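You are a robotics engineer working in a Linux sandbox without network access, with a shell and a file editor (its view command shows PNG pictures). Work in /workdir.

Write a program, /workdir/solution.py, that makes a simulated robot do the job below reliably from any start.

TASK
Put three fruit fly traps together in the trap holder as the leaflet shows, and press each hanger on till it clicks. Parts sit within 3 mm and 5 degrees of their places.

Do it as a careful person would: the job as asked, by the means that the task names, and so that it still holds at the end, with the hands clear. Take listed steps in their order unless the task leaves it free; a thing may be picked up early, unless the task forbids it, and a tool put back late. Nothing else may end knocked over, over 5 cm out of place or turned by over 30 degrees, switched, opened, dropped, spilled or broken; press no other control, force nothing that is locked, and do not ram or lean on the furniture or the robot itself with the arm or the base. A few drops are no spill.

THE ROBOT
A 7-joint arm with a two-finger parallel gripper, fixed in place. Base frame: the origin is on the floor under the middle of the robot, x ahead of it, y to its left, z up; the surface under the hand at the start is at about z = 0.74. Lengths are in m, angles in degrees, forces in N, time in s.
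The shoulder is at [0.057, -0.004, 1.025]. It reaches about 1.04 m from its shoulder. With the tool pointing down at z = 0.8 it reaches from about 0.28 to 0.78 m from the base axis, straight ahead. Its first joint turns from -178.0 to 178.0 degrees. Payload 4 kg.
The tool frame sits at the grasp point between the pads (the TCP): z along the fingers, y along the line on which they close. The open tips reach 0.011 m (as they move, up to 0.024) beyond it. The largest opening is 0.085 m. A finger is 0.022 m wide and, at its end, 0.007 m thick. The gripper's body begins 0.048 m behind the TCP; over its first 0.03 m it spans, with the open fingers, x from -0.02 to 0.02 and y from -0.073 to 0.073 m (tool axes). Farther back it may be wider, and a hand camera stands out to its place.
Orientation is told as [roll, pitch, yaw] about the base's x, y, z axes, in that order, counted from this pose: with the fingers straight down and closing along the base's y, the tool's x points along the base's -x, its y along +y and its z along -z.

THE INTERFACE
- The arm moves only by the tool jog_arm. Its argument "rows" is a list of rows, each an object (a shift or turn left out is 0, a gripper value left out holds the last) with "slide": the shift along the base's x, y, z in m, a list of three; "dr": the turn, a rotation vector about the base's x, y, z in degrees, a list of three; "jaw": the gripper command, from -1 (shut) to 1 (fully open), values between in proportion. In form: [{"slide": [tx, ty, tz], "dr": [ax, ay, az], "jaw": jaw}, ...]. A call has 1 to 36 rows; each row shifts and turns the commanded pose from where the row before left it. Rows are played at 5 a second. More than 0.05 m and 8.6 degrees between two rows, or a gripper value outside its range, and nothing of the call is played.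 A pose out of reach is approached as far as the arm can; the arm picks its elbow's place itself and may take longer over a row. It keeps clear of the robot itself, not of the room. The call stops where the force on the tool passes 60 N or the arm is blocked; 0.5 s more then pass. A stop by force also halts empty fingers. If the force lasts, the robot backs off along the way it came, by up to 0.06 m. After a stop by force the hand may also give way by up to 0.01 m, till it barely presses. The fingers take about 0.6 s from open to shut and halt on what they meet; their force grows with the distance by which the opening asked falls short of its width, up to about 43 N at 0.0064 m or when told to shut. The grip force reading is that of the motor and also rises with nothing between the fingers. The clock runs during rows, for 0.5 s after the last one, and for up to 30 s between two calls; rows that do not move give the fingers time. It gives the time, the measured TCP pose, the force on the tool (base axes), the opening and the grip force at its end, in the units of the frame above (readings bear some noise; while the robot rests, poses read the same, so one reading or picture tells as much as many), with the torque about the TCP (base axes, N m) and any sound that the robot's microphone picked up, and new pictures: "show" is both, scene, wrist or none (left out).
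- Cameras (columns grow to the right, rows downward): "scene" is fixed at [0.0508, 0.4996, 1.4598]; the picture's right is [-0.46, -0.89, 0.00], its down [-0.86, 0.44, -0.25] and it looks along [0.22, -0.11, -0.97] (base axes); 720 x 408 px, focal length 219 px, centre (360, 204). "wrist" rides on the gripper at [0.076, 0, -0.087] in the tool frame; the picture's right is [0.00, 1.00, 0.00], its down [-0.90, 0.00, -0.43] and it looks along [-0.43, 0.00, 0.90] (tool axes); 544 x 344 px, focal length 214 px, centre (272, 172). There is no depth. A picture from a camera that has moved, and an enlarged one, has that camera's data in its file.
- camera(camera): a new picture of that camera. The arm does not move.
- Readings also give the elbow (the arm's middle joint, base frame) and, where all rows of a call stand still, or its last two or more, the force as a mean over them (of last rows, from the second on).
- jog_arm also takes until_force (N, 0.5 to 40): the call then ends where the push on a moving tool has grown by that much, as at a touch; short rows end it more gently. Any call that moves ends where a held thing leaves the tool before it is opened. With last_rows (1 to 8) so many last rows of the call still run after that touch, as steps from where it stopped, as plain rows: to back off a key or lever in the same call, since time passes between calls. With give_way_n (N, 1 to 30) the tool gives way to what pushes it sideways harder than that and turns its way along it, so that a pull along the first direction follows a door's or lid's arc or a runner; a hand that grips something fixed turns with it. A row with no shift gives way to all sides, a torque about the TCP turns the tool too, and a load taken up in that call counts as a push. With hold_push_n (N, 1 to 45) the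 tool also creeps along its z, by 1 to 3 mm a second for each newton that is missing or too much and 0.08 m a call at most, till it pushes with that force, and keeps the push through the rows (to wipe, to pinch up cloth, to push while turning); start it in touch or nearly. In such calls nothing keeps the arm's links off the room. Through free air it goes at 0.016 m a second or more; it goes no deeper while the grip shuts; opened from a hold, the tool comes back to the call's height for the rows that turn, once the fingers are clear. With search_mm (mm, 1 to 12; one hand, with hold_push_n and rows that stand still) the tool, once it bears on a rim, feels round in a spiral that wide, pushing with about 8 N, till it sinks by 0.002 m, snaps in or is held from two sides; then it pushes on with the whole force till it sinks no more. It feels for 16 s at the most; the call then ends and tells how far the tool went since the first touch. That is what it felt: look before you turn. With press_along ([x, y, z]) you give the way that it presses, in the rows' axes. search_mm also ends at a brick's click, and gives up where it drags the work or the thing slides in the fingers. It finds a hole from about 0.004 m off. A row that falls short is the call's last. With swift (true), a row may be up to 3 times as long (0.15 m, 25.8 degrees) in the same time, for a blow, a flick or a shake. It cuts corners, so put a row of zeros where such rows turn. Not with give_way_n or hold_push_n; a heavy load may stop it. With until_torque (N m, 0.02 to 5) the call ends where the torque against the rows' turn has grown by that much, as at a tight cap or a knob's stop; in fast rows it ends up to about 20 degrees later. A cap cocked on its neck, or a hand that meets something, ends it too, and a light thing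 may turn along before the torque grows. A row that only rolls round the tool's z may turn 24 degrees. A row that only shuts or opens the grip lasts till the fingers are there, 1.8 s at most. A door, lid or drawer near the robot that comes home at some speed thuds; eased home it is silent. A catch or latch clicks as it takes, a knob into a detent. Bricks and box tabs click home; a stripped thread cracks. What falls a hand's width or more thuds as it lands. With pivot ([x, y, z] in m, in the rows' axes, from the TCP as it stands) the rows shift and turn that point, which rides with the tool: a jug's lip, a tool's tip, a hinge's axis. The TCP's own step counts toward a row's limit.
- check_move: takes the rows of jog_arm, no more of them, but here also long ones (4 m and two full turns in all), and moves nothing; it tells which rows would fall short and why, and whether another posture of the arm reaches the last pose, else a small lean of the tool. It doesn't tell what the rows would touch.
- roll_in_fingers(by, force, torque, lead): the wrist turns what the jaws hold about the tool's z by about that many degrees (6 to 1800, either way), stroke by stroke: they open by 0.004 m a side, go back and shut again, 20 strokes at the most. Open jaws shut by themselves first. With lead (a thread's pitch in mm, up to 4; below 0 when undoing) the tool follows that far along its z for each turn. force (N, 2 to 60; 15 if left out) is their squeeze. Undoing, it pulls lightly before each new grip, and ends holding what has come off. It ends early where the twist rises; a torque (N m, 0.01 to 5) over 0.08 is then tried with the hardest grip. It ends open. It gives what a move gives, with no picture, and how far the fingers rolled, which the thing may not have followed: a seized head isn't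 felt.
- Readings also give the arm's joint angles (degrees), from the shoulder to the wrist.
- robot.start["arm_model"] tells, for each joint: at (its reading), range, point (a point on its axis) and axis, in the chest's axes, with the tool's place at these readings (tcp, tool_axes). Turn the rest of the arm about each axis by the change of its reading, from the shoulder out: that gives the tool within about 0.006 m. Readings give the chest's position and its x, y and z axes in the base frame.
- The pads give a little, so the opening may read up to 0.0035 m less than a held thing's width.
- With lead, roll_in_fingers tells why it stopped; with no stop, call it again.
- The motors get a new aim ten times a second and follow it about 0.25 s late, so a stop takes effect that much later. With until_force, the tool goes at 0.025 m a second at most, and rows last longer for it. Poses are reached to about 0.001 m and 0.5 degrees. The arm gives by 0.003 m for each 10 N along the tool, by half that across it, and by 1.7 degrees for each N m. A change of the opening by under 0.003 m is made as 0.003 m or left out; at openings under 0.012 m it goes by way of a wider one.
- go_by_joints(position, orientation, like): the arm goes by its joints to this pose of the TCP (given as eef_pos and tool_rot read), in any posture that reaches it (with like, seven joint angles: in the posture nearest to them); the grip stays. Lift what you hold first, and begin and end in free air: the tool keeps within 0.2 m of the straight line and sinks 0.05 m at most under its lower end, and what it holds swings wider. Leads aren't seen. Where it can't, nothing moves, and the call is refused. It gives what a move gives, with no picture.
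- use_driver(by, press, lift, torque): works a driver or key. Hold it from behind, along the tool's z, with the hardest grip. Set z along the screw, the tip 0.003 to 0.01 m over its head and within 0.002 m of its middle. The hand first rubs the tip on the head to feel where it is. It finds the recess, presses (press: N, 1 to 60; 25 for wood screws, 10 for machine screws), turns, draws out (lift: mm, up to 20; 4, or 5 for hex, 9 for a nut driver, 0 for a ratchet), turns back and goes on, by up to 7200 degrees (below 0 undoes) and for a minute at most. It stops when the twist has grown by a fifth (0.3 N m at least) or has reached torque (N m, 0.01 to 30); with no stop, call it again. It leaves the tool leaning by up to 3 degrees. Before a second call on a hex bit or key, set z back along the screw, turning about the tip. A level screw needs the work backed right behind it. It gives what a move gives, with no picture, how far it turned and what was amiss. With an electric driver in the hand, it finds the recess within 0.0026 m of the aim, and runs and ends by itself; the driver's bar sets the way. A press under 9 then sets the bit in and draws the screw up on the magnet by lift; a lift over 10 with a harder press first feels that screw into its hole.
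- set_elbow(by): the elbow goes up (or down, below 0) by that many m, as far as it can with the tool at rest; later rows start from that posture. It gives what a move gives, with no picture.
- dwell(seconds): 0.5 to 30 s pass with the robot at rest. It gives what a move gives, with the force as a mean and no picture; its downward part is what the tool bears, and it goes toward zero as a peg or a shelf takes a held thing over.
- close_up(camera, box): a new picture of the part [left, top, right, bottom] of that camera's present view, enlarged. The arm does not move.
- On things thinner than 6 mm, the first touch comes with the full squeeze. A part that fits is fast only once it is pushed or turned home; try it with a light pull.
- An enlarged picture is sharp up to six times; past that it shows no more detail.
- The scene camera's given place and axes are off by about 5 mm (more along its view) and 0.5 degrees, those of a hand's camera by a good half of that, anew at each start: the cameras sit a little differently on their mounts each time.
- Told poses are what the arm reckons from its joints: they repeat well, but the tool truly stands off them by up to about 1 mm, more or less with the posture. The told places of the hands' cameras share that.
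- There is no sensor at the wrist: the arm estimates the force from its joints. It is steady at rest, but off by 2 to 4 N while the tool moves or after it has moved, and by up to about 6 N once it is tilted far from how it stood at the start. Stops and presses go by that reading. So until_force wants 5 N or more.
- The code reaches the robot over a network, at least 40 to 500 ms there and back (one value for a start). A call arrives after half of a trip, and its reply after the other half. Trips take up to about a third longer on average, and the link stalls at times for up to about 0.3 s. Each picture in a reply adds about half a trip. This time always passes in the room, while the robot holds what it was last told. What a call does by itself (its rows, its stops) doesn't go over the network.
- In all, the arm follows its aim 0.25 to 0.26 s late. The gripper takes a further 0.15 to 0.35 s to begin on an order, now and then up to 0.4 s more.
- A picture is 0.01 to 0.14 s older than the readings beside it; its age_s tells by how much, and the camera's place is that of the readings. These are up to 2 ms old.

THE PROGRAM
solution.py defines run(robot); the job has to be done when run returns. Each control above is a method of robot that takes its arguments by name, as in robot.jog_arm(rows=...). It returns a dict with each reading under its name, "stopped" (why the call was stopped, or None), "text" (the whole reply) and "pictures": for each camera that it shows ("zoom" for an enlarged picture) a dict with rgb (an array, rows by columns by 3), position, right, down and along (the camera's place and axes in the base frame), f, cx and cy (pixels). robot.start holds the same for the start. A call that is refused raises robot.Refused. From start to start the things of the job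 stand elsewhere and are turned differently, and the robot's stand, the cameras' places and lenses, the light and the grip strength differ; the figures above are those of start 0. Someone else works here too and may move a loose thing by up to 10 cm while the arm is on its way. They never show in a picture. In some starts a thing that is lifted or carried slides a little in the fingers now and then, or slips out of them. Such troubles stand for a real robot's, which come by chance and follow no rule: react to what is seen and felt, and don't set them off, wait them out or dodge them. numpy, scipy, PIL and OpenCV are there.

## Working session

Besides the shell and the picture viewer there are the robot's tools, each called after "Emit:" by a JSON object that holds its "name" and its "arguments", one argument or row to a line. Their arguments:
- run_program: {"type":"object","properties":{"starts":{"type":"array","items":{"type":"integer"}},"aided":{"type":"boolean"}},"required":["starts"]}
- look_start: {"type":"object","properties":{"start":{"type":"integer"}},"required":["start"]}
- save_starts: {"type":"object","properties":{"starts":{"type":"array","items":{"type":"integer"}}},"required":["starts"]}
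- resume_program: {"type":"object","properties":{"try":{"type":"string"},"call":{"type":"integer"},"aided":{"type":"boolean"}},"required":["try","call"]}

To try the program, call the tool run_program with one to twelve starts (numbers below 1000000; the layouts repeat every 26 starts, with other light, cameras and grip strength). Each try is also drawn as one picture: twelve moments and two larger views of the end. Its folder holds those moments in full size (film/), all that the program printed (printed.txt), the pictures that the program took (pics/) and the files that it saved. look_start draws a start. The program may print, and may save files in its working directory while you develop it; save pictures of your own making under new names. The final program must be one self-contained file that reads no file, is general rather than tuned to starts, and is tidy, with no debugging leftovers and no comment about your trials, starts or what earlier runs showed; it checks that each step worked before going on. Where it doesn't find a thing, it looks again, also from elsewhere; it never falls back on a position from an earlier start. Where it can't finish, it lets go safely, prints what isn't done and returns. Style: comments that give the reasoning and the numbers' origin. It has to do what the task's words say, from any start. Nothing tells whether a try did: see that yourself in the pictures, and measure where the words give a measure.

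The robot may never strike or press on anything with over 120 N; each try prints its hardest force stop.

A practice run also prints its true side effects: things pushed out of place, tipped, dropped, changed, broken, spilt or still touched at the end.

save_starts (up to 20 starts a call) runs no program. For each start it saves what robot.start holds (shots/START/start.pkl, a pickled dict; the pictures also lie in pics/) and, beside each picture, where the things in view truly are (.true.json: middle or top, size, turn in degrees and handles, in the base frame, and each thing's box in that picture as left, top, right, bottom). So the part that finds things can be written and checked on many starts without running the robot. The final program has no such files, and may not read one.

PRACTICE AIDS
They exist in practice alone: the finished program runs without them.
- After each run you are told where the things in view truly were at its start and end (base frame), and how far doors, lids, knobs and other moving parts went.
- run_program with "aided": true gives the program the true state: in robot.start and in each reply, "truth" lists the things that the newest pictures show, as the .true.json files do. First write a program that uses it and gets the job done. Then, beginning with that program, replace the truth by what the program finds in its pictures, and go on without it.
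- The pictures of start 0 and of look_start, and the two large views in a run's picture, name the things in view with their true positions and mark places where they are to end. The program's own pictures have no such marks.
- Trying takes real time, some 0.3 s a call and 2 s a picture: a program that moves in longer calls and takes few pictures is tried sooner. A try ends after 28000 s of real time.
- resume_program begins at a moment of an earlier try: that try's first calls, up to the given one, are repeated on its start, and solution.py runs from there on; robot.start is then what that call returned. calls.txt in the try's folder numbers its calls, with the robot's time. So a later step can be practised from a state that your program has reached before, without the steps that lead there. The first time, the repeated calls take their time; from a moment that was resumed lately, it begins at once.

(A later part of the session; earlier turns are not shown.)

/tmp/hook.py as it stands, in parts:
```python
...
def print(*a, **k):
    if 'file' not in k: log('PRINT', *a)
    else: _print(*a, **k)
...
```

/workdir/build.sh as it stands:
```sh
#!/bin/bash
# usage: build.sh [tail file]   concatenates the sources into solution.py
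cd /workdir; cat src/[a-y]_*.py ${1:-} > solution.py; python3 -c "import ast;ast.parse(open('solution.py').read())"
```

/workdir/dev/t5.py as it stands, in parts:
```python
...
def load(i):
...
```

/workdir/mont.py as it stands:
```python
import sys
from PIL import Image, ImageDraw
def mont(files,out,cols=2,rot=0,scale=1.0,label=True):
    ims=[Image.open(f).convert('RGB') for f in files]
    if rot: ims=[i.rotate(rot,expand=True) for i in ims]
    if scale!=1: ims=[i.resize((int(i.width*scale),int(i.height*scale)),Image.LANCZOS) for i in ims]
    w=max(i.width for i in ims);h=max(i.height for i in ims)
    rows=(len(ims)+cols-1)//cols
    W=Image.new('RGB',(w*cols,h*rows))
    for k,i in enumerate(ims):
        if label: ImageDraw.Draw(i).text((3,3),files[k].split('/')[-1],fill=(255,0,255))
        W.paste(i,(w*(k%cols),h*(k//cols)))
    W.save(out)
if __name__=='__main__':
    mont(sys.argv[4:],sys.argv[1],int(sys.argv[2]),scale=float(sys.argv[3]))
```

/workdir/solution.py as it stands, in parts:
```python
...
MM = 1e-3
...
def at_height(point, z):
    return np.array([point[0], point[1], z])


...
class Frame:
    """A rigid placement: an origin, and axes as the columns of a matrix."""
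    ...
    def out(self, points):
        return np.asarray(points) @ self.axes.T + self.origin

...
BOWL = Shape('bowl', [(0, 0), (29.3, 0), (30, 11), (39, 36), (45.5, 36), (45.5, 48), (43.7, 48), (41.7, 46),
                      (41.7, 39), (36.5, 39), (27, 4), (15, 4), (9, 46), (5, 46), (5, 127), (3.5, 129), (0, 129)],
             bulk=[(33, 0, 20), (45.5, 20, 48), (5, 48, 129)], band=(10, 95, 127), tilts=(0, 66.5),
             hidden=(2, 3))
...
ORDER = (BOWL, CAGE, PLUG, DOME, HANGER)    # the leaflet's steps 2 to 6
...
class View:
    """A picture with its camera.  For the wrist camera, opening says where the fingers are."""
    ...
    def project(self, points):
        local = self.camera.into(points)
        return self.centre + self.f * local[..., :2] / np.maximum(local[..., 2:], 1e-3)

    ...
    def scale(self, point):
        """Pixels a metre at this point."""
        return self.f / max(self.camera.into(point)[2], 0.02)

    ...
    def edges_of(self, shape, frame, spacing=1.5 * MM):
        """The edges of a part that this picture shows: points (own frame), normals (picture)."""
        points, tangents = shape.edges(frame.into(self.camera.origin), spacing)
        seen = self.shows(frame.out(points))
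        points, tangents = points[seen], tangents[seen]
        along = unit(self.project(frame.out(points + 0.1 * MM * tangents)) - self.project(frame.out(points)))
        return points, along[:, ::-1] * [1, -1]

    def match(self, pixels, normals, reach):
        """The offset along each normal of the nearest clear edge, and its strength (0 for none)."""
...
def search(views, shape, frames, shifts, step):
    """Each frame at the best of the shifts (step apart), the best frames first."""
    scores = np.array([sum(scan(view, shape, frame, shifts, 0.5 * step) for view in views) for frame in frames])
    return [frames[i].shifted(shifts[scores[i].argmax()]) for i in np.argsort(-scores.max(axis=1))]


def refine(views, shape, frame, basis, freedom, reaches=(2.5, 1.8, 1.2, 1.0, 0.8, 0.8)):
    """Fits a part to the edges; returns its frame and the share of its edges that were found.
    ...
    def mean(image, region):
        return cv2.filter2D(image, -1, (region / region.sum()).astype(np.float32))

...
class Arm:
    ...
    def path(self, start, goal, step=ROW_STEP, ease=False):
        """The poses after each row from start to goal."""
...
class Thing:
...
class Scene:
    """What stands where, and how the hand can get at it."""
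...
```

```bash
cd /workdir; sed -n 270,296p runs/016_start4/calls.txt | cut -c1-220; ls runs/016_start4 | grep -v '^o'; ls runs/016_start4/pics | head -3; cat dev/t_watch.py; cat runs/016_start4/texts.txt | head -30
```

```text
270 760.0 s jog_arm
271 761.8 s jog_arm
272 762.5 s jog_arm
273 763.5 s jog_arm
274 764.4 s jog_arm
275 765.4 s jog_arm
276 766.4 s jog_arm
277 767.3 s jog_arm
278 768.3 s jog_arm
279 769.2 s jog_arm
280 770.2 s jog_arm
281 771.2 s jog_arm
282 772.1 s jog_arm
283 773.1 s jog_arm
284 774.1 s jog_arm
285 775.0 s jog_arm
286 776.0 s jog_arm
287 777.0 s jog_arm
288 777.9 s jog_arm
289 778.9 s jog_arm
290 780.9 s jog_arm
291 783.2 s jog_arm
292 785.2 s jog_arm
293 785.3 s close_up
294 787.1 s jog_arm
295 788.5 s jog_arm
296 789.5 s jog_arm
S041.pkl
V.pkl
calls.txt
film
film.png
log.txt
pics
printed.txt
solution.py
texts.txt
000_scene.json
000_scene.png
000_wrist.json
import numpy as np
np.set_printoptions(precision=1, suppress=True)
def run(robot):
    for i in range(12):
        r = robot.camera(camera='scene')
        print(round(r['time_s'], 2), [(np.array(t['centre']) * 100, t['tilt'], t['yaw']) for t in r['truth'] if 'hanger' in t['name'] and t['centre'][0] < .4 and not (abs(t['centre'][0] - .194) < .003)])
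257 time_s: 735.6
eef_pos: [0.2046, 0.3811, 0.771]
tool_rot: [-0.2, -39.9, -59.8]
force: [-0.3, 1.1, 0.7]
moment: [-0.15, -0.09, 0.06]
opening: 0.0224
grip_force: 19.4
joint angles: [98.1, 59.0, 23.2, 83.6, 4.9, 71.7, 37.4]
elbow: [0.0152, 0.359, 1.2389]
joints allow a turn about the tool's z of: [270.0, -180.0]
chest position: [-0.0, -0.0, 1.0247]
chest axes: [[1.0, 0.0, 0.0], [0.0, 1.0, 0.0], [0.0, 0.0, 1.0]]
stopped in row 5: the force on the tool changed by as much as was asked; the commanded pose now lies on the row's line, as far along as the tool got
```

```bash
cd /workdir; cat > dev/t_press.py <<'E'
import numpy as np
np.set_printoptions(precision=1, suppress=True)
def show(r, tag):
    print(tag, np.array(r['eef_pos'])*1e3, np.array(r['tool_rot']), 'F', np.array(r['force']), 'M', np.round(r['moment'],2).tolist(), r['opening'], r['grip_force'], r.get('heard'), r['stopped'] and r['stopped'][:30])
def pic(robot):
    r = robot.close_up(camera='wrist', box=[226, 200, 318, 290])
    print('   ', [(t['name'][:8], np.round(np.array(t['centre'])*1e3,1).tolist(), t['tilt'], t['yaw']) for t in r['truth'] if t['centre'][2] > .8 and np.hypot(*(np.array(t['centre'][:2]) - P)) < .02])
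def run(robot):
    global P
    P = np.array(robot.start['eef_pos'][:2])
    show(robot.start, 's'); pic(robot)
    for i in range(14):
        r = robot.jog_arm(rows=[{'slide': [0, 0, -0.002]}, {}, {}]); show(r, i)
        if i % 2: pic(robot)
        if r['force'][2] > 42: break
E
cp dev/t_press.py solution.py
```

```text
(no output)
```

Emit:
{"name": "resume_program", "arguments": {
  "try": "016_start4",
  "call": 272,
  "aided": true
}}

```text
start 4: the program ran to its end; ended at 780 s after 22 calls; force stops 0; side effects: trap hanger is still touched; trap dome is still touched; picture: runs/018_start4/film.png
truly, at the start (base frame, m): trap bowl middle [0.321, 0.785, 0.804], turned 133.0 degrees; lure cage middle [0.16, 0.338, 0.751], turned -130.0 degrees; lure plug middle [0.413, 0.272, 0.756], turned -24.0 degrees; trap dome middle [0.677, 0.258, 0.779], turned -31.0 degrees; trap bowl middle [0.287, 0.613, 0.804], turned -40.0 degrees; lure cage middle [0.286, 0.417, 0.751], turned -53.0 degrees; lure plug middle [0.366, 0.174, 0.756], turned 33.0 degrees; trap dome middle [0.689, 0.059, 0.779], turned 143.0 degrees; trap bowl middle [0.188, 0.515, 0.804], turned 34.0 degrees; lure cage middle [0.535, 0.413, 0.751], turned 26.0 degrees; lure plug middle [0.214, 0.37, 0.756], turned -48.0 degrees; trap dome middle [0.499, 0.048, 0.779], turned 15.0 degrees; trap hanger middle [0.596, 0.334, 0.751], turned -51.0 degrees; trap hanger middle [0.31, 0.2, 0.751], turned -123.0 degrees; trap hanger middle [0.394, 0.344, 0.751], turned -140.0 degrees
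truly, at the end (base frame, m): trap bowl middle [0.54, 0.293, 0.816], turned 88.0 degrees; lure cage middle [0.453, 0.382, 0.809], turned -159.0 degrees; lure plug middle [0.453, 0.382, 0.818], turned -7.0 degrees; trap dome middle [0.54, 0.293, 0.83], turned -103.0 degrees; trap bowl middle [0.453, 0.382, 0.816], turned -53.0 degrees; lure cage middle [0.364, 0.471, 0.809], turned -46.0 degrees; lure plug middle [0.54, 0.294, 0.818], turned 34.0 degrees; trap dome middle [0.453, 0.382, 0.83], turned -171.0 degrees; trap bowl middle [0.364, 0.471, 0.816], turned 4.0 degrees; lure cage middle [0.54, 0.293, 0.809], turned -49.0 degrees; lure plug middle [0.365, 0.471, 0.818], turned -49.0 degrees; trap dome middle [0.364, 0.471, 0.829], turned 75.0 degrees; trap hanger middle [0.596, 0.334, 0.751], turned -51.0 degrees; trap hanger middle [0.365, 0.472, 0.888], turned 136.0 degrees; trap hanger middle [0.394, 0.344, 0.751], turned -140.0 degrees; leaflet middle [0.695, 0.504, 0.873], turned -40.0 degrees
] 0.0228 20.1 None None
    [('lure cag', [364.0, 471.0, 809.0], 0, -46.0), ('trap bow', [364.0, 471.0, 816.0], 0, 4.0), ('lure plu', [364.0, 471.0, 818.0], 0, -49.0), ('trap dom', [364.0, 471.0, 830.0], 0, 75.0), ('trap han', [364.0, 471.0, 888.0], 0, 135.0)]
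4 [364.4 470.9 897.7] [  0.4  -0.4 -44.8] F [ 0.4  1.4 10.3] M [-0.23, 0.14, 0.27] 0.0228 20.3 None None
5 [364.9 471.2 896.5] [  0.4  -0.4 -44.8] F [ 0.   0.9 11.8] M [-0.25, 0.16, 0.25] 0.0228 20.9 None None
    [('lure cag', [364.0, 471.0, 809.0], 0, -46.0), ('trap bow', [364.0, 471.0, 816.0], 0, 4.0), ('lure plu', [365.0, 471.0, 818.0], 0, -49.0), ('trap dom', [364.0, 471.0, 830.0], 0, 75.0), ('trap han', [364.0, 472.0, 888.0], 0, 135.0)]
6 [364.8 470.9 894.3] [  0.4  -0.4 -44.8] F [-0.1  0.2 11.8] M [-0.11, 0.15, 0.21] 0.0228 20.7 None None
7 [364.7 471.  893.5] [  0.4  -0.4 -44.8] F [-1.4 -1.  14.2] M [-0.08, 0.01, 0.19] 0.0228 19.9 None None
    [('lure cag', [364.0, 471.0, 809.0], 0, -46.0), ('trap bow', [364.0, 471.0, 816.0], 0, 4.0), ('lure plu', [365.0, 471.0, 818.0], 0, -49.0), ('trap dom', [364.0, 471.0, 830.0], 0, 75.0), ('trap han', [365.0, 472.0, 888.0], 0, 135.0)]
8 [364.7 471.  893.4] [  0.4  -0.3 -44.8] F [-1.7 -1.6 17.1] M [-0.12, 0.03, 0.19] 0.0228 20.5 None None
9 [364.6 470.9 892. ] [  0.3  -0.3 -44.8] F [-2.4 -1.3 18.2] M [-0.24, 0.04, 0.15] 0.0228 20.1 None None
    [('lure cag', [364.0, 471.0, 809.0], 0, -46.0), ('trap bow', [364.0, 471.0, 816.0], 0, 4.0), ('lure plu', [365.0, 471.0, 818.0], 0, -49.0), ('trap dom', [364.0, 471.0, 830.0], 0, 75.0), ('trap han', [364.0, 471.0, 888.0], 1, 136.0)]
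10 [364.6 470.9 891.6] [  0.3  -0.3 -44.8] F [-2.6 -1.6 19.7] M [-0.26, 0.06, 0.15] 0.0228 20.1 None None
11 [364.8 471.1 891.1] [  0.3  -0.3 -44.8] F [-3.3 -2.5 22.8] M [-0.28, 0.07, 0.16] 0.0228 20.1 None None
    [('lure cag', [364.0, 471.0, 809.0], 0, -46.0), ('trap bow', [364.0, 471.0, 816.0], 0, 4.0), ('lure plu', [365.0, 471.0, 818.0], 0, -49.0), ('trap dom', [364.0, 471.0, 829.0], 0, 75.0), ('trap han', [364.0, 471.0, 888.0], 1, 136.0)]
12 [364.8 471.1 890.6] [  0.3  -0.3 -44.8] F [-3.7 -3.4 25.8] M [-0.32, 0.11, 0.16] 0.0228 19.7 None None
13 [364.7 471.  890.3] [  0.4  -0.3 -44.8] F [-4.3 -4.2 28.2] M [-0.34, 0.13, 0.17] 0.0228 19.7 None None
    [('lure cag', [364.0, 471.0, 809.0], 0, -46.0), ('trap bow', [364.0, 471.0, 816.0], 0, 4.0), ('lure plu', [365.0, 471.0, 818.0], 0, -49.0), ('trap dom', [364.0, 471.0, 829.0], 0, 75.0), ('trap han', [365.0, 472.0, 888.0], 1, 136.0)]
```

```bash
cd /workdir; head -c 1500 runs/018_start4/printed.txt; echo; sed -n 1,22p runs/016_start8/log.txt | cut -c1-200; sed -n 36,48p runs/016_start8/calls.txt; grep -h "grip_force" runs/016_start*/texts.txt | sort | uniq -c | sort -rn | head -30; cat runs/017_start8/printed.txt | head
```

```text
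s [364.1 470.5 900.4] [  0.   -0.5 -44.8] F [-0.4  1.5  1.5] M [-0.26, -0.06, 0.2] 0.0228 19.7 None None
    [('lure cag', [364.0, 471.0, 809.0], 0, -46.0), ('trap bow', [364.0, 471.0, 816.0], 0, 4.0), ('lure plu', [364.0, 471.0, 818.0], 0, -49.0), ('trap dom', [364.0, 471.0, 830.0], 0, 75.0), ('trap han', [364.0, 471.0, 891.0], 0, 135.0)]
0 [364.1 470.4 898.3] [ -0.1  -0.5 -44.8] F [0.4 1.1 2.1] M [-0.16, 0.09, 0.21] 0.0228 20.8 None None
1 [364.3 470.7 898. ] [  0.   -0.5 -44.8] F [1.3 1.  4.3] M [-0.17, 0.25, 0.25] 0.0228 20.4 None None
    [('lure cag', [364.0, 471.0, 809.0], 0, -46.0), ('trap bow', [364.0, 471.0, 816.0], 0, 4.0), ('lure plu', [364.0, 471.0, 818.0], 0, -49.0), ('trap dom', [364.0, 471.0, 830.0], 0, 75.0), ('trap han', [364.0, 471.0, 888.0], 0, 135.0)]
2 [364.5 470.8 897.9] [  0.1  -0.4 -44.8] F [0.8 0.3 6.4] M [-0.19, 0.16, 0.3] 0.0228 20.8 None None
3 [364.4 470.7 897.8] [  0.3  -0.4 -44.8] F [0.6 1.7 7.4] M [-0.21, 0.13, 0.27] 0.0228 20.1 None None
    [('lure cag', [364.0, 471.0, 809.0], 0, -46.0), ('trap bow', [364.0, 471.0, 816.0], 0, 4.0), ('lure plu', [364.0, 471.0, 818.0], 0, -49.0), ('trap dom', [364.0, 471.0, 830.0], 0, 75.0), ('trap han', [364.0, 471.0, 888.0], 0, 135.0)]
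4 [364.4 470.9 897.7] [  0.4  -0.4 -44.8] F [ 0.4  1.4 10.3] M [-0.23, 0.14, 0.27] 0.0228 20.3 None None
5 [364.9 471.2 896.5] [  0.4  -0.4 -44.8] F [ 0.   0.9 11.8] M [-0.25, 0.16, 0.25] 0.0228 20.9 None None
    [('lure cag', [364.0, 471.0, 809.0], 0, -46.0), ('trap bow', [3
[77]   v12 identify hanger q0.63 at[4.9 9.9] err[-1.9  0.1  0.5] tilt 89.8/90 yaw 1.3/-82.0
[86]   v13 identify hanger q0.82 at[ 5. 10.] err[-1.   0.1  0.4] tilt 90.1/90 yaw 11.3/-82.0
[97]   v14 identify hanger q0.58 at[4.9 9.9] err[-2.3  0.3  0.5] tilt 90.0/90 yaw 0.3/-82.0
[105]   v15 identify hanger q0.73 at[ 5.1 10. ] err[-0.2  0.   0.5] tilt 90.2/90 yaw 12.8/-82.0
[105] #37 grip hanger at[ 5.1 10.   1.1] tilt90 c2.65 p-40 h10.5 i2 take(sw42 l50 r0) leave(sw71 l-40) to[-24. -24.   0.] tilt0
[115]   route z0.83 r0.64>0.62>0.46>0.46 z0.81 cpu0.4
[115]   #42 n26 stop=stopped in row 26: the held thing left the tool; the command at[-25.2 -24.7   6.7] F[-0.1  0.2  0.6] o16.1 
[122] PRINT Looking again, since a free move ended early: stopped in row 26: the held thing left the tool; the commanded pose is now the measured one.
[122] #42 free_hand holding False o16.1
[122] #42 survey
[122]   #43 n19 stop=None at[-37.6 -33.   32. ] F[ 1.2  1.3 -0.4] o16.1 thud, thud
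[166]   v22 identify dome q0.61 at[28.2 -8.8] err[-0.8  0.9  0.3] tilt 0.0/0
[172]   v23 identify hanger q0.42 at[-34.8  14.8] err[ 47.4 344.2   0.5] tilt 90.0/90 yaw 58.4/10.0
[174]   v24 identify hanger q0.43 at[-33.9  13.1] err[ 39.6 327.8   6.5] tilt 0.0/90 yaw 60.7/10.0
[178]   v25 identify hanger q0.43 at[-53.5 -14.4] err[-291.4  270.6    0.5] tilt 90.0/90 yaw 74.7/10.0
[181]   v26 identify hanger q0.40 at[-52.1 -16. ] err[-293.3  249.4    0.5] tilt 90.1/90 yaw 73.1/10.0
[205]   v27-30 LOCATE hanger place[226.6 788.1 757.5] q0.22 at[-33.9  12.1   1.6] okTrue err[ 32.7 319.7   3.4] tilt 163.6/90 yaw 110.1/10.0 cpu26
[253]   v31-34 LOCATE hanger place[ 42.3 453.4 794.9] q0.21 at[-24.  -29.5  12.5] okFalse err[-189.7  -42.6  114.2] tilt 82.0/90 yaw 72.9/10.0 cpu29
[305]   v35-38 LOCATE hanger place[-106.4  713.6  757.5] q0.29 at[-53.1 -15.4   2.3] okTrue err[-297.5  258.8   12.9] tilt 70.0/90 yaw -91.3/10.0 cpu29
[358]   v39-42 LOCATE hanger place[-100.   694.5  757.5] q0.29 at[-53.1 -15.6   2. ] okTrue err[-298.5  258.1    9.7] tilt 59.2/90 yaw -87.7/10.0 cpu32
[429]   v49 identify hanger q0.17 at[61.3 30.3] err[ 554.5 -222.2    0.5] tilt 90.0/90 yaw -2.8/-153.0
[435]   v50 identify hanger q0.43 at[-34.6  14. ] err[ 43.2 338.    0.5] tilt 90.0/90 yaw 62.0/10.0
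36 105.2 s set_elbow
37 105.4 s close_up
38 107.5 s jog_arm
39 111.4 s jog_arm
40 113.5 s jog_arm
41 115.4 s jog_arm
42 121.7 s jog_arm
43 127.8 s jog_arm
44 129.0 s set_elbow
45 129.2 s camera
46 132.0 s jog_arm
47 133.3 s set_elbow
48 133.5 s camera
      8 grip_force: 0.1
      6 grip_force: 0.0
      1 grip_force: 19.4
      1 grip_force: 16.8
      1 grip_force: 0.2
Traceback (most recent call last):
  File "solution.py", line 6, in run
    print(round(r['time_s'], 2), [(np.array(t['centre']) * 100, t['tilt'], t['yaw']) for t in r['truth'] if 'hanger' in t['name'] and t['centre'][0] < .4 and not (abs(t['centre'][0] - .194) < .003)])
                ~^^^^^^^^^^
KeyError: 'time_s'
```

```bash
cd /workdir; for s in 1 2 3 4 5 7 8 9 10 11 12 26; do echo == $s; grep -n "left the tool\|PRINT\|thud" runs/016_start$s/log.txt | cut -c1-200 | head -12; done
```

```text
== 1
119:[1002] PRINT All three traps are together, and each hanger has clicked.
== 2
9:[163]   #46 n15 stop=stopped in row 5: the held thing left the tool; the commande at[-22.3 -16.7  17.4] F[-1.4  1.4  0.8] o2.3 
10:[165] PRINT Looking again, since a free move ended early: stopped in row 5: the held thing left the tool; the commanded pose is now the measured one.
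29:[311] PRINT Looking again, since the jaws did not close on the bowl as they should.
100:[916]   #301 n17 stop=stopped in row 3: the held thing left the tool; the commande at[ -0.4 -22.1   7.1] F[-0.8  1.1  0.3] o16.0 
101:[918] PRINT Looking again, since a free move ended early: stopped in row 3: the held thing left the tool; the commanded pose is now the measured one.
104:[918]   #302 n23 stop=None at[-40.1 -33.6  32. ] F[ 0.5  0.6 -0.6] o16.0 thud, thud
154:[1809] PRINT Leaving a step undone, since the hand cannot get at a hanger.
155:[1809] PRINT Leaving a step undone, since the hand cannot get at a hanger.
157:[1845] PRINT Trap 2 is not done: it lacks its hanger.
== 3
10:[131] PRINT Looking again, since the bowl does not sit as it should.
21:[208] PRINT Looking again, since the bowl does not sit as it should.
35:[341] PRINT Looking again, since the bowl does not sit as it should.
49:[474] PRINT Looking again, since the bowl does not sit as it should.
63:[609] PRINT Looking again, since the bowl does not sit as it should.
77:[738] PRINT Looking again, since the bowl does not sit as it should.
92:[878] PRINT Looking again, since the bowl does not sit as it should.
106:[1010] PRINT Looking again, since the bowl does not sit as it should.
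119:[1134] PRINT Looking again, since the bowl does not sit as it should.
132:[1258] PRINT Looking again, since the bowl does not sit as it should.
136:[1281] PRINT Looking again, since a free move ended early: stopped in row 8: the arm was blocked (arm near the robot's body); the commanded pose is now the measured one.
140:[1282] PRINT Looking again, since a free move ended early: stopped in row 3: the arm was blocked (arm near the robot's body); the commanded pose is now the measured one.
== 4
3:[89] PRINT Looking again, since the bowl is no longer where it was.
105:[884] PRINT Leaving a step undone, since the hand cannot get at a hanger.
106:[884] PRINT Leaving a step undone, since the hand cannot get at a hanger.
108:[919] PRINT Trap 1 is not done: its hanger has not clicked.
== 5
24:[233] PRINT Looking again, since the jaws did not close on the cage as they should.
44:[379]   #147 n11 stop=stopped in row 6: the held thing left the tool; the commande at[-10.9 -12.5  13.6] F[-1.8  0.4  0.3] o25.2 
45:[381] PRINT Looking again, since a free move ended early: stopped in row 6: the held thing left the tool; the commanded pose is now the measured one.
60:[479]   #187 n16 stop=stopped in row 12: the held thing left the tool; the command at[  0.3 -11.3  13.6] F[-2.4 -0.6 -0.7] o26.4 
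61:[483] PRINT Looking again, since a free move ended early: stopped in row 12: the held thing left the tool; the commanded pose is now the measured one.
153:[1240] PRINT All three traps are together, and each hanger has clicked.
== 7
115:[873] PRINT All three traps are together, and each hanger has clicked.
== 8
7:[115]   #42 n26 stop=stopped in row 26: the held thing left the tool; the command at[-25.2 -24.7   6.7] F[-0.1  0.2  0.6] o16.1 
8:[122] PRINT Looking again, since a free move ended early: stopped in row 26: the held thing left the tool; the commanded pose is now the measured one.
11:[122]   #43 n19 stop=None at[-37.6 -33.   32. ] F[ 1.2  1.3 -0.4] o16.1 thud, thud
42:[933]   #237 n6 stop=stopped in row 6: the held thing left the tool; the commande at[-34.5 -15.   15.4] F[ 0.7  1.7 -0.4] o2.3 
43:[935] PRINT Looking again, since a free move ended early: stopped in row 6: the held thing left the tool; the commanded pose is now the measured one.
164:[2419]   #680 n22 stop=stopped in row 16: the held thing left the tool; the command at[  7.  -14.7  15.6] F[0.5 2.4 0.2] o16.1 thud
165:[2424] PRINT Looking again, since a free move ended early: stopped in row 16: the held thing left the tool; the commanded pose is now the measured one.
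213:[3318] PRINT Leaving a step undone, since no further hanger was found.
215:[3324] PRINT Trap 3 is not done: it lacks its hanger.
== 9
35:[262] PRINT Looking again, since the plug is no longer where it was.
121:[846] PRINT All three traps are together, and each hanger has clicked.
== 10
4:[65]   #31 n18 stop=stopped in row 5: the held thing left the tool; the commande at[-39.5   2.2  17.6] F[ 0.6  0.3 -0.1] o3.2 
5:[66] PRINT Looking again, since a free move ended early: stopped in row 5: the held thing left the tool; the commanded pose is now the measured one.
135:[931] PRINT All three traps are together, and each hanger has clicked.
== 11
12:[112]   #51 n32 stop=stopped in row 7: the held thing left the tool; the commande at[-39.2 -22.6  20.4] F[-0.1  1.1 -0.8] o1.6 
13:[114] PRINT Looking again, since a free move ended early: stopped in row 7: the held thing left the tool; the commanded pose is now the measured one.
32:[256] PRINT Looking again, since the bowl did not get down to the table.
127:[879] PRINT Looking again, since the jaws did not close on the hanger as they should.
159:[1138] PRINT All three traps are together, and each hanger has clicked.
== 12
95:[879] PRINT Leaving a step undone, since the hand cannot get at a hanger.
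97:[916] PRINT Trap 3 is not done: it lacks its hanger.
== 26
47:[329] PRINT Looking again, since the plug is no longer where it was.
124:[851] PRINT All three traps are together, and each hanger has clicked.
```

```bash
cd /workdir; cat > dev/t_grip.py <<'E'
import numpy as np
np.set_printoptions(precision=1, suppress=True)
def show(r, tag):
    print(tag, np.array(r['eef_pos'])*1e3, 'F', np.array(r['force']), r['opening'], r['grip_force'], r.get('heard'), r['stopped'] and r['stopped'][:30])
def run(robot):
    show(robot.start, 's')
    for j in (-0.7, -0.8, -1):
        r = robot.jog_arm(rows=[{'jaw': j}, {}, {}, {}, {}]); show(r, j)
    for i in range(12):
        r = robot.jog_arm(rows=[{'slide': [0, 0, -0.002]}, {}, {}]); show(r, i)
        if r['force'][2] > 42 or r.get('heard'): break
E
cp dev/t_grip.py solution.py
```

```text
(no output)
```

Emit:
{"name": "resume_program", "arguments": {
  "try": "016_start4",
  "call": 272,
  "aided": true
}}

```text
start 4: the program ran to its end; ended at 775 s after 10 calls; force stops 0; side effects: trap hanger is still touched; picture: runs/019_start4/film.png
truly, at the start (base frame, m): trap bowl middle [0.321, 0.785, 0.804], turned 133.0 degrees; lure cage middle [0.16, 0.338, 0.751], turned -130.0 degrees; lure plug middle [0.413, 0.272, 0.756], turned -24.0 degrees; trap dome middle [0.677, 0.258, 0.779], turned -31.0 degrees; trap bowl middle [0.287, 0.613, 0.804], turned -40.0 degrees; lure cage middle [0.286, 0.417, 0.751], turned -53.0 degrees; lure plug middle [0.366, 0.174, 0.756], turned 33.0 degrees; trap dome middle [0.689, 0.059, 0.779], turned 143.0 degrees; trap bowl middle [0.188, 0.515, 0.804], turned 34.0 degrees; lure cage middle [0.535, 0.413, 0.751], turned 26.0 degrees; lure plug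 middle [0.214, 0.37, 0.756], turned -48.0 degrees; trap dome middle [0.499, 0.048, 0.779], turned 15.0 degrees; trap hanger middle [0.596, 0.334, 0.751], turned -51.0 degrees; trap hanger middle [0.31, 0.2, 0.751], turned -123.0 degrees; trap hanger middle [0.394, 0.344, 0.751], turned -140.0 degrees
truly, at the end (base frame, m): trap bowl middle [0.54, 0.293, 0.816], turned 88.0 degrees; lure cage middle [0.453, 0.382, 0.809], turned -159.0 degrees; lure plug middle [0.453, 0.382, 0.818], turned -7.0 degrees; trap dome middle [0.54, 0.293, 0.83], turned -103.0 degrees; trap bowl middle [0.453, 0.382, 0.816], turned -53.0 degrees; lure cage middle [0.365, 0.471, 0.809], turned -46.0 degrees; lure plug middle [0.54, 0.294, 0.818], turned 34.0 degrees; trap dome middle [0.453, 0.382, 0.83], turned -171.0 degrees; trap bowl middle [0.365, 0.471, 0.816], turned 4.0 degrees; lure cage middle [0.54, 0.293, 0.809], turned -49.0 degrees; lure plug middle [0.365, 0.472, 0.818], turned -49.0 degrees; trap dome middle [0.364, 0.471, 0.83], turned 75.0 degrees; trap hanger middle [0.596, 0.334, 0.751], turned -51.0 degrees; trap hanger middle [0.365, 0.472, 0.887], turned 135.0 degrees; trap hanger middle [0.394, 0.344, 0.751], turned -140.0 degrees; leaflet middle [0.695, 0.504, 0.873], turned -40.0 degrees
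s [364.1 470.5 900.4] F [-0.4  1.5  1.5] 0.0228 19.7 None None
-0.7 [364.1 470.5 900.4] F [-0.4  1.6  1.5] 0.0228 33.4 None None
-0.8 [364.1 470.5 900.4] F [-0.4  1.6  1.5] 0.0228 33.1 None None
-1 [364.1 470.5 900.4] F [-0.4  1.6  1.6] 0.0228 32.9 None None
0 [364.  470.5 898.3] F [0.9 1.1 0.4] 0.0228 33.9 None None
1 [364.2 470.8 898. ] F [0.4 0.9 3.1] 0.0228 33.2 None None
2 [364.4 470.9 897.9] F [0.1 0.4 6.3] 0.0228 33.2 None None
3 [364.3 470.9 897.8] F [0.6 1.3 7.6] 0.0228 33.1 None None
4 [364.5 470.9 897.8] F [ 0.3  1.  10.4] 0.0228 32.9 None None
5 [364.7 471.  897.6] F [ 0.   0.5 13.3] 0.0228 33.3 None None
6 [365.  471.1 896.5] F [-1.  -1.  15.7] 0.0228 33.0 snap None
```

```bash
cd /workdir; cat > dev/t_watch.py <<'E'
import numpy as np
np.set_printoptions(precision=1, suppress=True)
def run(robot):
    print(robot.start['eef_pos'], robot.start['tool_rot'], robot.start['time_s'])
    for i in range(6):
        r = robot.camera(camera='scene')
        print([(np.array(t['centre']) * 100, t['tilt'], t['yaw']) for t in r['truth'] if 'hanger' in t['name']], r.get('heard'))
E
cp dev/t_watch.py solution.py
```

```text
(no output)
```

Emit:
{"name": "resume_program", "arguments": {
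  "try": "016_start8",
  "call": 42,
  "aided": true
}}

```text
start 8: the program ran to its end; ended at 124 s after 6 calls; force stops 0; side effects: trap hanger is still touched; picture: runs/020_start8/film.png
truly, at the start (base frame, m): trap bowl middle [0.277, 0.777, 0.804], turned -156.0 degrees; lure cage middle [0.147, 0.402, 0.751], turned 140.0 degrees; lure plug middle [0.214, 0.38, 0.756], turned 132.0 degrees; trap dome middle [0.591, 0.345, 0.779], turned -41.0 degrees; trap bowl middle [-0.056, 0.713, 0.804], turned -26.0 degrees; lure cage middle [0.345, 0.281, 0.751], turned 139.0 degrees; lure plug middle [0.205, 0.662, 0.756], turned 107.0 degrees; trap dome middle [0.573, 0.046, 0.779], turned 99.0 degrees; trap bowl middle [0.032, 0.591, 0.804], turned 52.0 degrees; lure cage middle [0.374, 0.172, 0.751], turned 125.0 degrees; lure plug middle [0.158, 0.569, 0.756], turned -81.0 degrees; trap dome middle [0.519, 0.191, 0.779], turned 163.0 degrees; trap hanger middle [0.474, 0.454, 0.751], turned -153.0 degrees; trap hanger middle [0.488, 0.486, 0.751], turned -82.0 degrees; trap hanger middle [0.194, 0.458, 0.751], turned 10.0 degrees
truly, at the end (base frame, m): trap bowl middle [0.277, 0.777, 0.804], turned -156.0 degrees; lure cage middle [0.147, 0.402, 0.751], turned 140.0 degrees; lure plug middle [0.214, 0.38, 0.756], turned 132.0 degrees; trap dome middle [0.591, 0.345, 0.779], turned -41.0 degrees; trap bowl middle [-0.056, 0.713, 0.804], turned -26.0 degrees; lure cage middle [0.345, 0.281, 0.751], turned 139.0 degrees; lure plug middle [0.205, 0.662, 0.756], turned 107.0 degrees; trap dome middle [0.573, 0.046, 0.779], turned 99.0 degrees; trap bowl middle [0.032, 0.591, 0.804], turned 52.0 degrees; lure cage middle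 [0.374, 0.172, 0.751], turned 125.0 degrees; lure plug middle [0.158, 0.569, 0.756], turned -81.0 degrees; trap dome middle [0.519, 0.191, 0.779], turned 163.0 degrees; trap hanger middle [0.474, 0.454, 0.751], turned -153.0 degrees; trap hanger middle [0.042, 0.453, 0.797], turned 163.0 degrees; trap hanger middle [0.194, 0.458, 0.751], turned 10.0 degrees
[0.0274, 0.4563, 0.8072] [-0.2, -40.0, -14.8] 121.7
[(array([47.4, 45.4, 75.1]), 90, -153.0), (array([ 4.2, 45.3, 79.7]), 4, 163.0), (array([19.4, 45.8, 75.1]), 90, 10.0)] None
[(array([47.4, 45.4, 75.1]), 90, -153.0), (array([ 4.2, 45.3, 79.7]), 4, 163.0), (array([19.4, 45.8, 75.1]), 90, 10.0)] None
[(array([47.4, 45.4, 75.1]), 90, -153.0), (array([ 4.2, 45.3, 79.7]), 4, 163.0), (array([19.4, 45.8, 75.1]), 90, 10.0)] None
[(array([47.4, 45.4, 75.1]), 90, -153.0), (array([ 4.2, 45.3, 79.7]), 4, 163.0), (array([19.4, 45.8, 75.1]), 90, 10.0)] None
[(array([47.4, 45.4, 75.1]), 90, -153.0), (array([ 4.2, 45.3, 79.7]), 4, 163.0), (array([19.4, 45.8, 75.1]), 90, 10.0)] None
[(array([47.4, 45.4, 75.1]), 90, -153.0), (array([ 4.2, 45.3, 79.7]), 4, 163.0), (array([19.4, 45.8, 75.1]), 90, 10.0)] None
```

```bash
cd /workdir; sed -n 1,24p runs/016_start3/log.txt | cut -c1-200; sed -n 133,142p runs/016_start3/log.txt | cut -c1-200; head -16 runs/016_start3/texts.txt; sed -n 96,104p runs/016_start2/log.txt | cut -c1-200; sed -n 160,166p runs/016_start8/log.txt | cut -c1-200
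```

```text
[58]   v12 identify dome q0.55 at[ 35.6 -17.6] err[-0.5  0.7  0.5] tilt 0.0/0
[62]   v13 identify dome q0.53 at[32.3  2.6] err[-0.7  0.7  0.6] tilt 0.0/0
[66]   v14 identify hanger q0.67 at[19.8  2.8] err[-1.3  0.4  0.5] tilt 90.0/90 yaw 76.3/167.0
[69]   v15 identify hanger q0.69 at[5.1 6.9] err[-1.5  1.1  0.5] tilt 89.9/90 yaw 87.0/174.0
[106]   v16 identify bowl q0.62 at[-36.5 -18.5] err[-0.8 -0.4  1. ] tilt 0.0/0
[106] #33 grip bowl at[-36.5 -18.5   2.9] tilt0 c0.29 p10 h104.5 i0 take(sw-45 l10 r-0) leave(sw-34 l10) to[-12.5   0.    1.2] tilt0
[117]   route z0.92 r0.65>0.65>0.68>0.68 z0.91 cpu0.1
[121]   v17 gauge bowl found [0.51, 0.51] moved[-0.6 -0.4 -0.3] 0.6deg err[-0.5 -0.4  0.4] tilt 0.6/0
[131]   v18 admit bowl found 0.47 moved[0.5 0.2 0.6] err[-0.8  0.3  0.1] tilt 0.0/0
[131] PRINT Looking again, since the bowl does not sit as it should.
[131] #45 free_hand holding False o23.7
[131] #45 survey
[166]   v25 identify dome q0.49 at[ 35.7 -17.6] err[-0.3  0.6  0.6] tilt 0.0/0
[172]   v26 admit bowl found 0.57 moved[ 0.6 -0.3  0.5] err[-0.6  0.8  0. ] tilt 0.0/0
[172] #61 surveyed; missing []
[181]   v27 identify bowl q0.62 at[-24.9   5. ] err[-1.7 -0.4  0.8] tilt 0.0/0
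[181] #64 grip bowl at[-24.9   5.    2.9] tilt0 c0.51 p20 h104.5 i0 take(sw3 l20 r-0) leave(sw7 l20) to[0.  0.  1.2] tilt0
[192]   route z1.01 r0.77>0.62>0.62>0.65 z0.91 cpu0.5
[198]   v28 gauge bowl found [0.4, 0.4] moved[ 1.2  0.  -1. ] 0.2deg err[-1.5 -0.   1.4] tilt 0.2/0
[208]   v29 admit bowl found 0.44 moved[ 0.2 -0.8  0.4] err[-0.5  0.1 -0.1] tilt 0.0/0
[208] PRINT Looking again, since the bowl does not sit as it should.
[208] #76 free_hand holding False o23.7
[208] #76 survey
[248]   v36 identify bowl q0.36 at[-12.4   3.2] err[ 54.6  25.3 -23.9] tilt 66.4/0
[1258] #439 free_hand holding False o23.7
[1258] #439 survey
[1278]   #452 n10 stop=stopped in row 8: the arm was blocked (arm near the robot's  at[-35.7 -38.9  31.9] F[-0.9  0.9 -0.7] o23.7 
[1281] PRINT Looking again, since a free move ended early: stopped in row 8: the arm was blocked (arm near the robot's body); the commanded pose is now the measured one.
[1281] #452 free_hand holding False o23.7
[1281] #452 survey
[1281]   #453 n4 stop=stopped in row 3: the arm was blocked (arm near the robot's  at[-35.7 -38.8  32. ] F[ 0.1  0.5 -0.7] o23.7 
[1282] PRINT Looking again, since a free move ended early: stopped in row 3: the arm was blocked (arm near the robot's body); the commanded pose is now the measured one.
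[1282] #453 free_hand holding False o23.7
[1282] #453 survey
452 time_s: 1280.6
eef_pos: [-0.0761, 0.5009, 1.0593]
tool_rot: [-0.2, -0.3, 15.7]
force: [-0.9, 0.9, -0.7]
moment: [-0.17, 0.01, -0.04]
opening: 0.0237
grip_force: 0.0
joint angles: [97.2, 30.4, -15.0, 64.3, 7.8, 86.5, 85.0]
elbow: [0.039, 0.21, 1.389]
joints allow a turn about the tool's z of: [0.0, -100.0]
chest position: [-0.0002, 0.0001, 1.0249]
chest axes: [[1.0, 0.0001, 0.0], [-0.0001, 1.0, 0.0], [0.0, 0.0, 1.0]]
stops so far: 1
stopped in row 8: the arm was blocked (arm near the robot's body); the commanded pose is now the measured one
453 time_s: 1281.7
eef_pos: [-0.0755, 0.5008, 1.0601]
[864]   v79 admit dome found 0.62 moved[-0.5 -0.7  0.5] err[-0.5  0.   1. ] tilt 0.0/0
[905]   v80 identify hanger q0.80 at[  0.4 -23.3] err[0.1 0.3 0.5] tilt 90.0/90 yaw -119.6/-29.0
[905] #296 grip hanger at[  0.4 -23.3   1.1] tilt90 c1.84 p-40 h10.5 i2 take(sw101 l50 r0) leave(sw53 l-40) to[-22. -22.   0.] tilt0
[916]   route z0.81 r0.37>0.37>0.47>0.47 z0.81 cpu0.1
[916]   #301 n17 stop=stopped in row 3: the held thing left the tool; the commande at[ -0.4 -22.1   7.1] F[-0.8  1.1  0.3] o16.0 
[918] PRINT Looking again, since a free move ended early: stopped in row 3: the held thing left the tool; the commanded pose is now the measured one.
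[918] #301 free_hand holding False o16.0
[918] #301 survey
[918]   #302 n23 stop=None at[-40.1 -33.6  32. ] F[ 0.5  0.6 -0.6] o16.0 thud, thud
[2371]   v233 admit hanger found 0.97 moved[ 0.4  0.4 -0.8] err[-0.1  0.1 -0.3] tilt 0.0/0 yaw -44.9/135.0
[2399]   v234 identify hanger q0.69 at[6.5 6.8] err[-0.7  0.2  0.5] tilt 90.0/90 yaw -60.9/-153.0
[2399] #675 grip hanger at[6.5 6.8 1.1] tilt90 c1.37 p-90 h0.5 i4 take(sw-20 l0 r-15) leave(sw-49 l0) to[  7.1 -14.9   1.1] tilt90
[2419]   route z0.90 r0.64>0.64>0.40>0.40 z0.81 cpu0.8
[2419]   #680 n22 stop=stopped in row 16: the held thing left the tool; the command at[  7.  -14.7  15.6] F[0.5 2.4 0.2] o16.1 thud
[2424] PRINT Looking again, since a free move ended early: stopped in row 16: the held thing left the tool; the commanded pose is now the measured one.
[2424] #680 free_hand holding False o16.1
```

```bash
cd /workdir; python3 mont.py m1.png 3 1 runs/016_start3/o017.jpg runs/016_start3/o018.jpg runs/016_start3/o029.jpg runs/016_start3/o026.jpg runs/016_start3/o028.jpg runs/016_start3/o036.jpg; for k in bowl cage plug dome hanger; do echo $k; for s in 1 2 3 4 5 7 8 9 10 11 12 26; do echo -n " s$s:"; grep "admit $k" runs/016_start$s/log.txt | head -5 | sed 's/.*found \([0-9.]*\).*/\1/' | tr '\n' ' '; done; echo; done
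```

```text
bowl
 s1:0.74 0.75 0.71  s2:0.64 0.68 0.71  s3:0.47 0.57 0.44 0.44 0.26  s4:0.77 0.78 0.75  s5:0.76 0.82 0.79  s7:0.73 0.77 0.76  s8:0.75 0.73 0.67  s9:0.69 0.65 0.66  s10:0.69 0.70 0.71  s11:0.64 0.60 0.62  s12:0.66 0.66 0.68  s26:0.70 0.71 0.70 
cage
 s1:0.88 0.91 0.89  s2:0.96 0.93 0.94  s3:0.89  s4:0.94 0.94 0.95  s5:0.92 0.93 0.93  s7:0.92 0.90 0.92  s8:0.96 0.94 0.95  s9:0.93 0.92 0.92  s10:0.92 0.92 0.92  s11:0.95 0.93 0.90  s12:0.93 0.97 0.95  s26:0.89 0.92 0.88 
plug
 s1:0.84 0.84 0.85  s2:0.89 0.88 0.89  s3:0.82  s4:0.89 0.89 0.89  s5:0.82 0.85 0.81  s7:0.83 0.84 0.82  s8:0.88 0.91 0.88  s9:0.84 0.89 0.84  s10:0.82 0.83 0.86  s11:0.87 0.84 0.89  s12:0.86 0.83 0.86  s26:0.86 0.87 0.92 
dome
 s1:0.55 0.71 0.67  s2:0.65 0.64 0.62  s3:0.54  s4:0.59 0.63 0.67  s5:0.72 0.65 0.65  s7:0.66 0.70 0.71  s8:0.69 0.71 0.64  s9:0.68 0.70 0.64  s10:0.68 0.66 0.62  s11:0.67 0.67 0.65  s12:0.70 0.73 0.72  s26:0.72 0.68 0.68 
hanger
 s1:0.93 0.94 0.94  s2:0.45 0.52 0.53 0.50 0.54  s3:0.93  s4:0.98 0.96 0.93 0.96  s5:0.91 0.95 0.97 0.99 0.97  s7:0.97 0.97 0.97 0.97  s8:0.97 0.50 0.43 0.53 0.43  s9:0.96 0.96 0.93  s10:0.97 0.92 0.96 0.96 0.97  s11:0.95 0.94 0.91 0.93 0.93  s12:0.96 0.95  s26:0.97 0.90 0.97 0.96 
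```

View /workdir/m1.png

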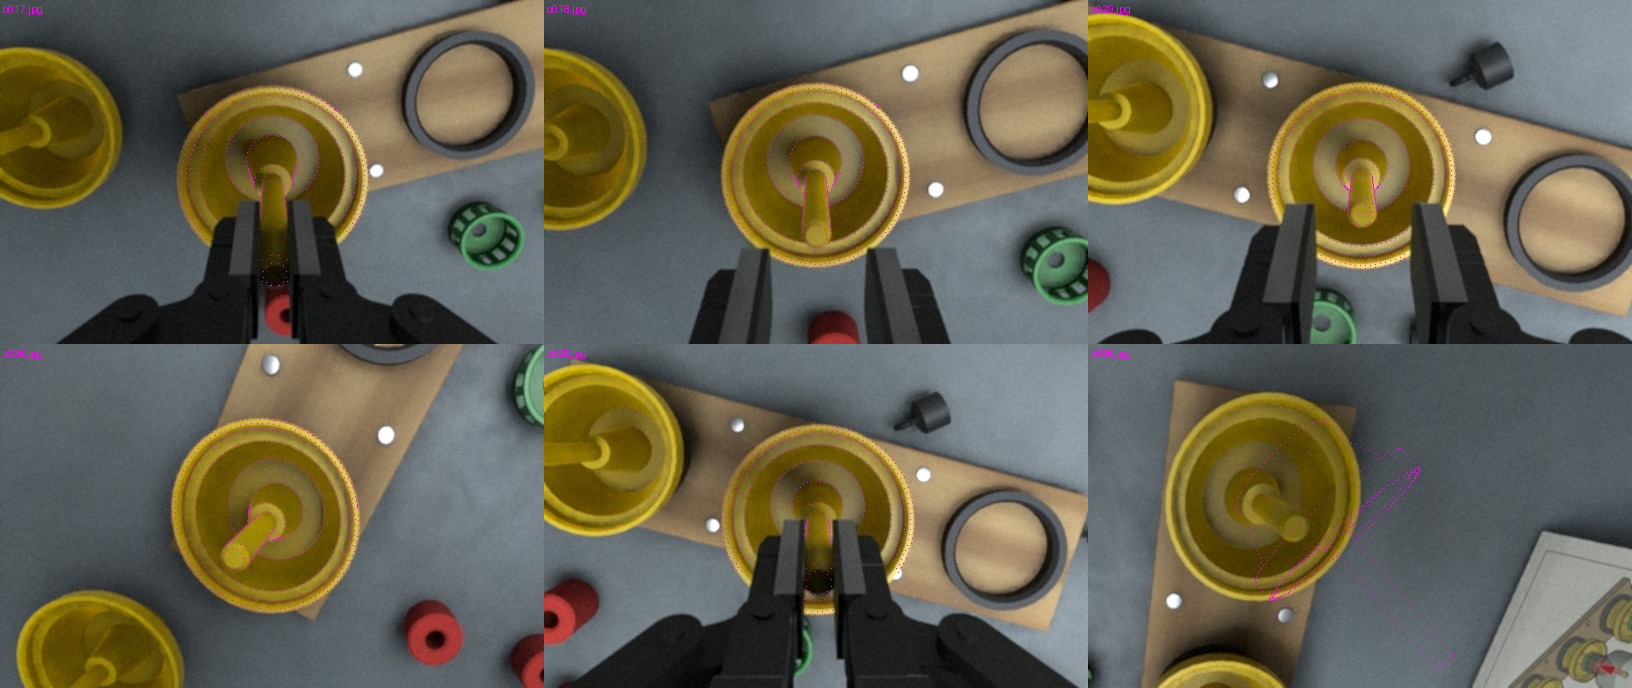

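```bash
cd /workdir; ./build.sh; cat dev/t5.py; cat dev/draw.py; cat > dev/lib.py <<'E'
import sys, pickle, re, glob, numpy as np
sys.path.insert(0, '/workdir')
import solution as S
from solution import *
np.set_printoptions(precision=2, suppress=True, linewidth=200)
SH = {s.name: s for s in ORDER}
def views(run):
    d = pickle.load(open(f'/workdir/runs/{run}/V.pkl', 'rb'))
    return {v[4]: v for v in d['views']}, d
def mk(v, blur=0, noise=0, mount=None):
    p = dict(v[0])
    if blur:
        k = p['f'] / 214
        p['rgb'] = cv2.GaussianBlur(np.asarray(p['rgb']), (0, 0), blur)
    if noise: p['rgb'] = np.clip(p['rgb'] + np.random.default_rng(0).normal(0, noise, p['rgb'].shape), 0, 255).astype(np.uint8)
    return View(p, v[1], v[2] if mount is None else mount)
def lines(run, pat):
    return [l for l in open(f'/workdir/runs/{run}/log.txt') if re.search(pat, l)]
def vnum(l): return int(re.search(r' v(\d+)', l).group(1))
def scene_of(d, arm=None):
    F = lambda f: f and Frame(*f)
    sc = Scene(arm, F(d['holder']), F(d['leaflet']), d['outline'])
    sc.loose = [Thing(SH[n], F(f)) for n, f in d['loose']]
    sc.traps = [[Thing(SH[n], F(f)) for n, f in tr] for tr in d['traps']]
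    return sc
RUNS16 = [f'016_start{s}' for s in (1, 2, 3, 4, 5, 7, 8, 9, 10, 11, 12, 26)]
E
cat > dev/u1.py <<'E'
from lib import *
for run in RUNS16:
    V, d = views(run); sc = scene_of(d['scene']); out = []
    for l in lines(run, 'admit bowl')[:3]:
        view = mk(V[vnum(l)])
        T = [t for t in V[vnum(l)][3] if 'bowl' in t['name'] and t['centre'][2] > .81]
        t = min(T, key=lambda t: np.linalg.norm(view.project(np.array(t['centre'])) - view.size / 2))
        f = Frame(at_height(t['centre'], .752), np.eye(3))
        f, found = refine([view], BOWL, f, np.eye(3), (2, 2, .5, 0, 0, 0))
        p, n = view.edges_of(BOWL, f); sc_ = view.scale(f.out(BOWL.middle)) * MM
        off, st = view.match(view.project(f.out(p)), n, max(1.5, .8 * sc_))
        ok = (st > 0) & (np.abs(off) < max(.7, .4 * sc_))
        rz = np.c_[np.hypot(p[:, 0], p[:, 1]), p[:, 2]]
        k = np.array([np.argmin(np.linalg.norm(BOWL.profile - q, axis=1)) if np.linalg.norm(BOWL.profile - q, axis=1).min() < 1e-5 else 17 for q in rz])
        out.append([ok[k == i].mean() if (k == i).sum() > 5 else np.nan for i in range(4, 18)] + [found, sc_])
    print(run[4:], np.nanmean(out, 0))
print(BOWL.profile[4:].T * 1e3)
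E
cd dev; python3 -W ignore u1.py
```

```text
import sys,pickle,time,json;sys.path.insert(0,'/workdir')
from solution import *
np.set_printoptions(precision=3,suppress=True,linewidth=200)
def load(i):
    D=pickle.load(open(f'/workdir/dev/D{i}.pkl','rb'));H=Frame(*D['H'])
    S=pickle.load(open(f'/workdir/shots/{i}/start.pkl','rb'))
    class R: start=S
    a=Arm(R)
    vs=[View(p,.085,D['mount']) for p in D['survey']];tint=table_tint(vs,H)
    sc=Scene(a,H,find_leaflet(vs,tint,H),find_table(vs,tint,H))
    for t in D['truth']:
        s=[s for s in ORDER if s.name in t['name']]
        if not s: continue
        s=s[0];ax=turn('z',t['yaw'] if t['yaw']!=64 else 154)@turn('y',t['tilt'])
        sc.loose.append(Thing(s,Frame(np.array(t['centre'])-ax[:,2]*s.height/2,ax)))
        if s is HANGER: sc.loose[-1].frame.origin[2]=TABLE+.0115
        else: sc.loose[-1].frame.origin[2]=TABLE
    return a,sc
def d(a,p): return f"(sw{a.swing(p):.0f} l{p.lean:.0f} r{p.roll:.0f})"
if __name__=='__main__':
  for i in [0,2,3,5,6,8,10]:
    a,sc=load(i);t0=time.time();print('start',i)
    for s in ORDER:
        for ring in range(3):
            res=[]
            for t in [t for t in sc.loose if t.shape is s]:
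                seat=sc.seat(s,ring)
                if s is HANGER:
                    tg=[Site(Frame(p,np.eye(3))) for p in sc.free_spots(t)]
                    res.append((sc.plan(s,Site(t.frame),tg,sc.cloud([t])),t))
                else:
                    res.append((sc.plan(s,Site(t.frame),[Site(seat,trap=tuple(sc.traps[ring]))],sc.cloud([t]+sc.traps[ring])),t))
            P,t=min(res,key=lambda r:r[0].cost if r[0] else 99);h=P and P.hold
            if not P or P.cost>(2 if s is HANGER else 1) or (i==0 and ring==0): print('  ',s.name,sc.holder.into(t.middle)[:2],f'r{a.radius(t.middle):.2f}',*([f'c{P.cost:.2f} p{h.pitch} h{h.height*1e3:.0f} i{h.inset*1e3:.0f} k{h.contact*1e3:.0f}',d(a,P.take),d(a,P.leave)] if h else ['NONE']),flush=True)
            sc.loose.remove(t);sc.traps[ring].append(Thing(s,sc.seat(s,ring)))
    print('  t',round(time.time()-t0))
import sys;sys.path.insert(0,'/workdir')
from solution import *
from PIL import Image
def overlay(v,fits,col=(255,0,255)):
    im=v.rgb.copy()
    for s,f in fits:
        p,_=v.edges_of(s,f,2.5*MM)
        for x,y in np.round(v.project(f.out(p))).astype(int): im[y:y+1,x:x+1]=col
    return im
start1 [0.87 0.97 0.01 0.76 0.98 0.97 0.59 0.65 0.93 0.74 0.88 0.71  nan 0.83 0.73 1.89]
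start2 [0.79 0.98 0.02 0.6  0.96 0.89 0.59 0.51 0.94 0.97 0.62 0.6   nan 0.78 0.68 1.92]
start3 [0.84 0.53 0.22 0.61 0.65 0.44 0.45 0.34 0.46 0.58 0.57 0.43  nan 0.56 0.5  1.92]
start4 [0.92 0.95 0.01 0.82 1.   0.96 0.76 0.7  0.93 1.   0.82 0.98  nan 0.82 0.76 1.91]
start5 [0.82 0.94 0.07 0.93 0.99 1.   0.71 0.85 0.94 0.94 0.65 0.74  nan 0.89 0.79 1.91]
start7 [0.92 0.91 0.01 0.9  0.98 0.94 0.66 0.68 0.93 0.8  0.8  0.88  nan 0.82 0.75 1.96]
start8 [0.89 0.93 0.02 0.76 0.99 0.98 0.64 0.52 0.98 1.   0.6  0.57  nan 0.75 0.72 1.92]
start9 [0.81 0.94 0.01 0.82 0.77 0.97 0.57 0.7  0.79 0.85 0.38 0.48  nan 0.64 0.67 1.97]
start10 [0.84 0.92 0.   0.91 0.97 0.7  0.61 0.61 0.99 0.79 0.82 0.81  nan 0.73 0.7  1.93]
start11 [0.81 0.94 0.01 0.82 0.9  0.53 0.5  0.45 0.9  0.63 0.77 0.9   nan 0.58 0.62 1.97]
start12 [0.81 0.97 0.01 0.89 0.94 0.6  0.56 0.6  0.98 0.65 0.72 0.81  nan 0.6  0.66 1.94]
start26 [0.89 0.99 0.01 0.81 0.99 0.93 0.65 0.69 0.86 0.87 0.43 0.4   nan 0.61 0.7  1.92]
[[ 45.5  45.5  43.7  41.7  41.7  36.5  27.   15.    9.    5.    5.    3.5   0. ]
 [ 36.   48.   48.   46.   39.   39.    4.    4.   46.   46.  127.  129.  129. ]]
```

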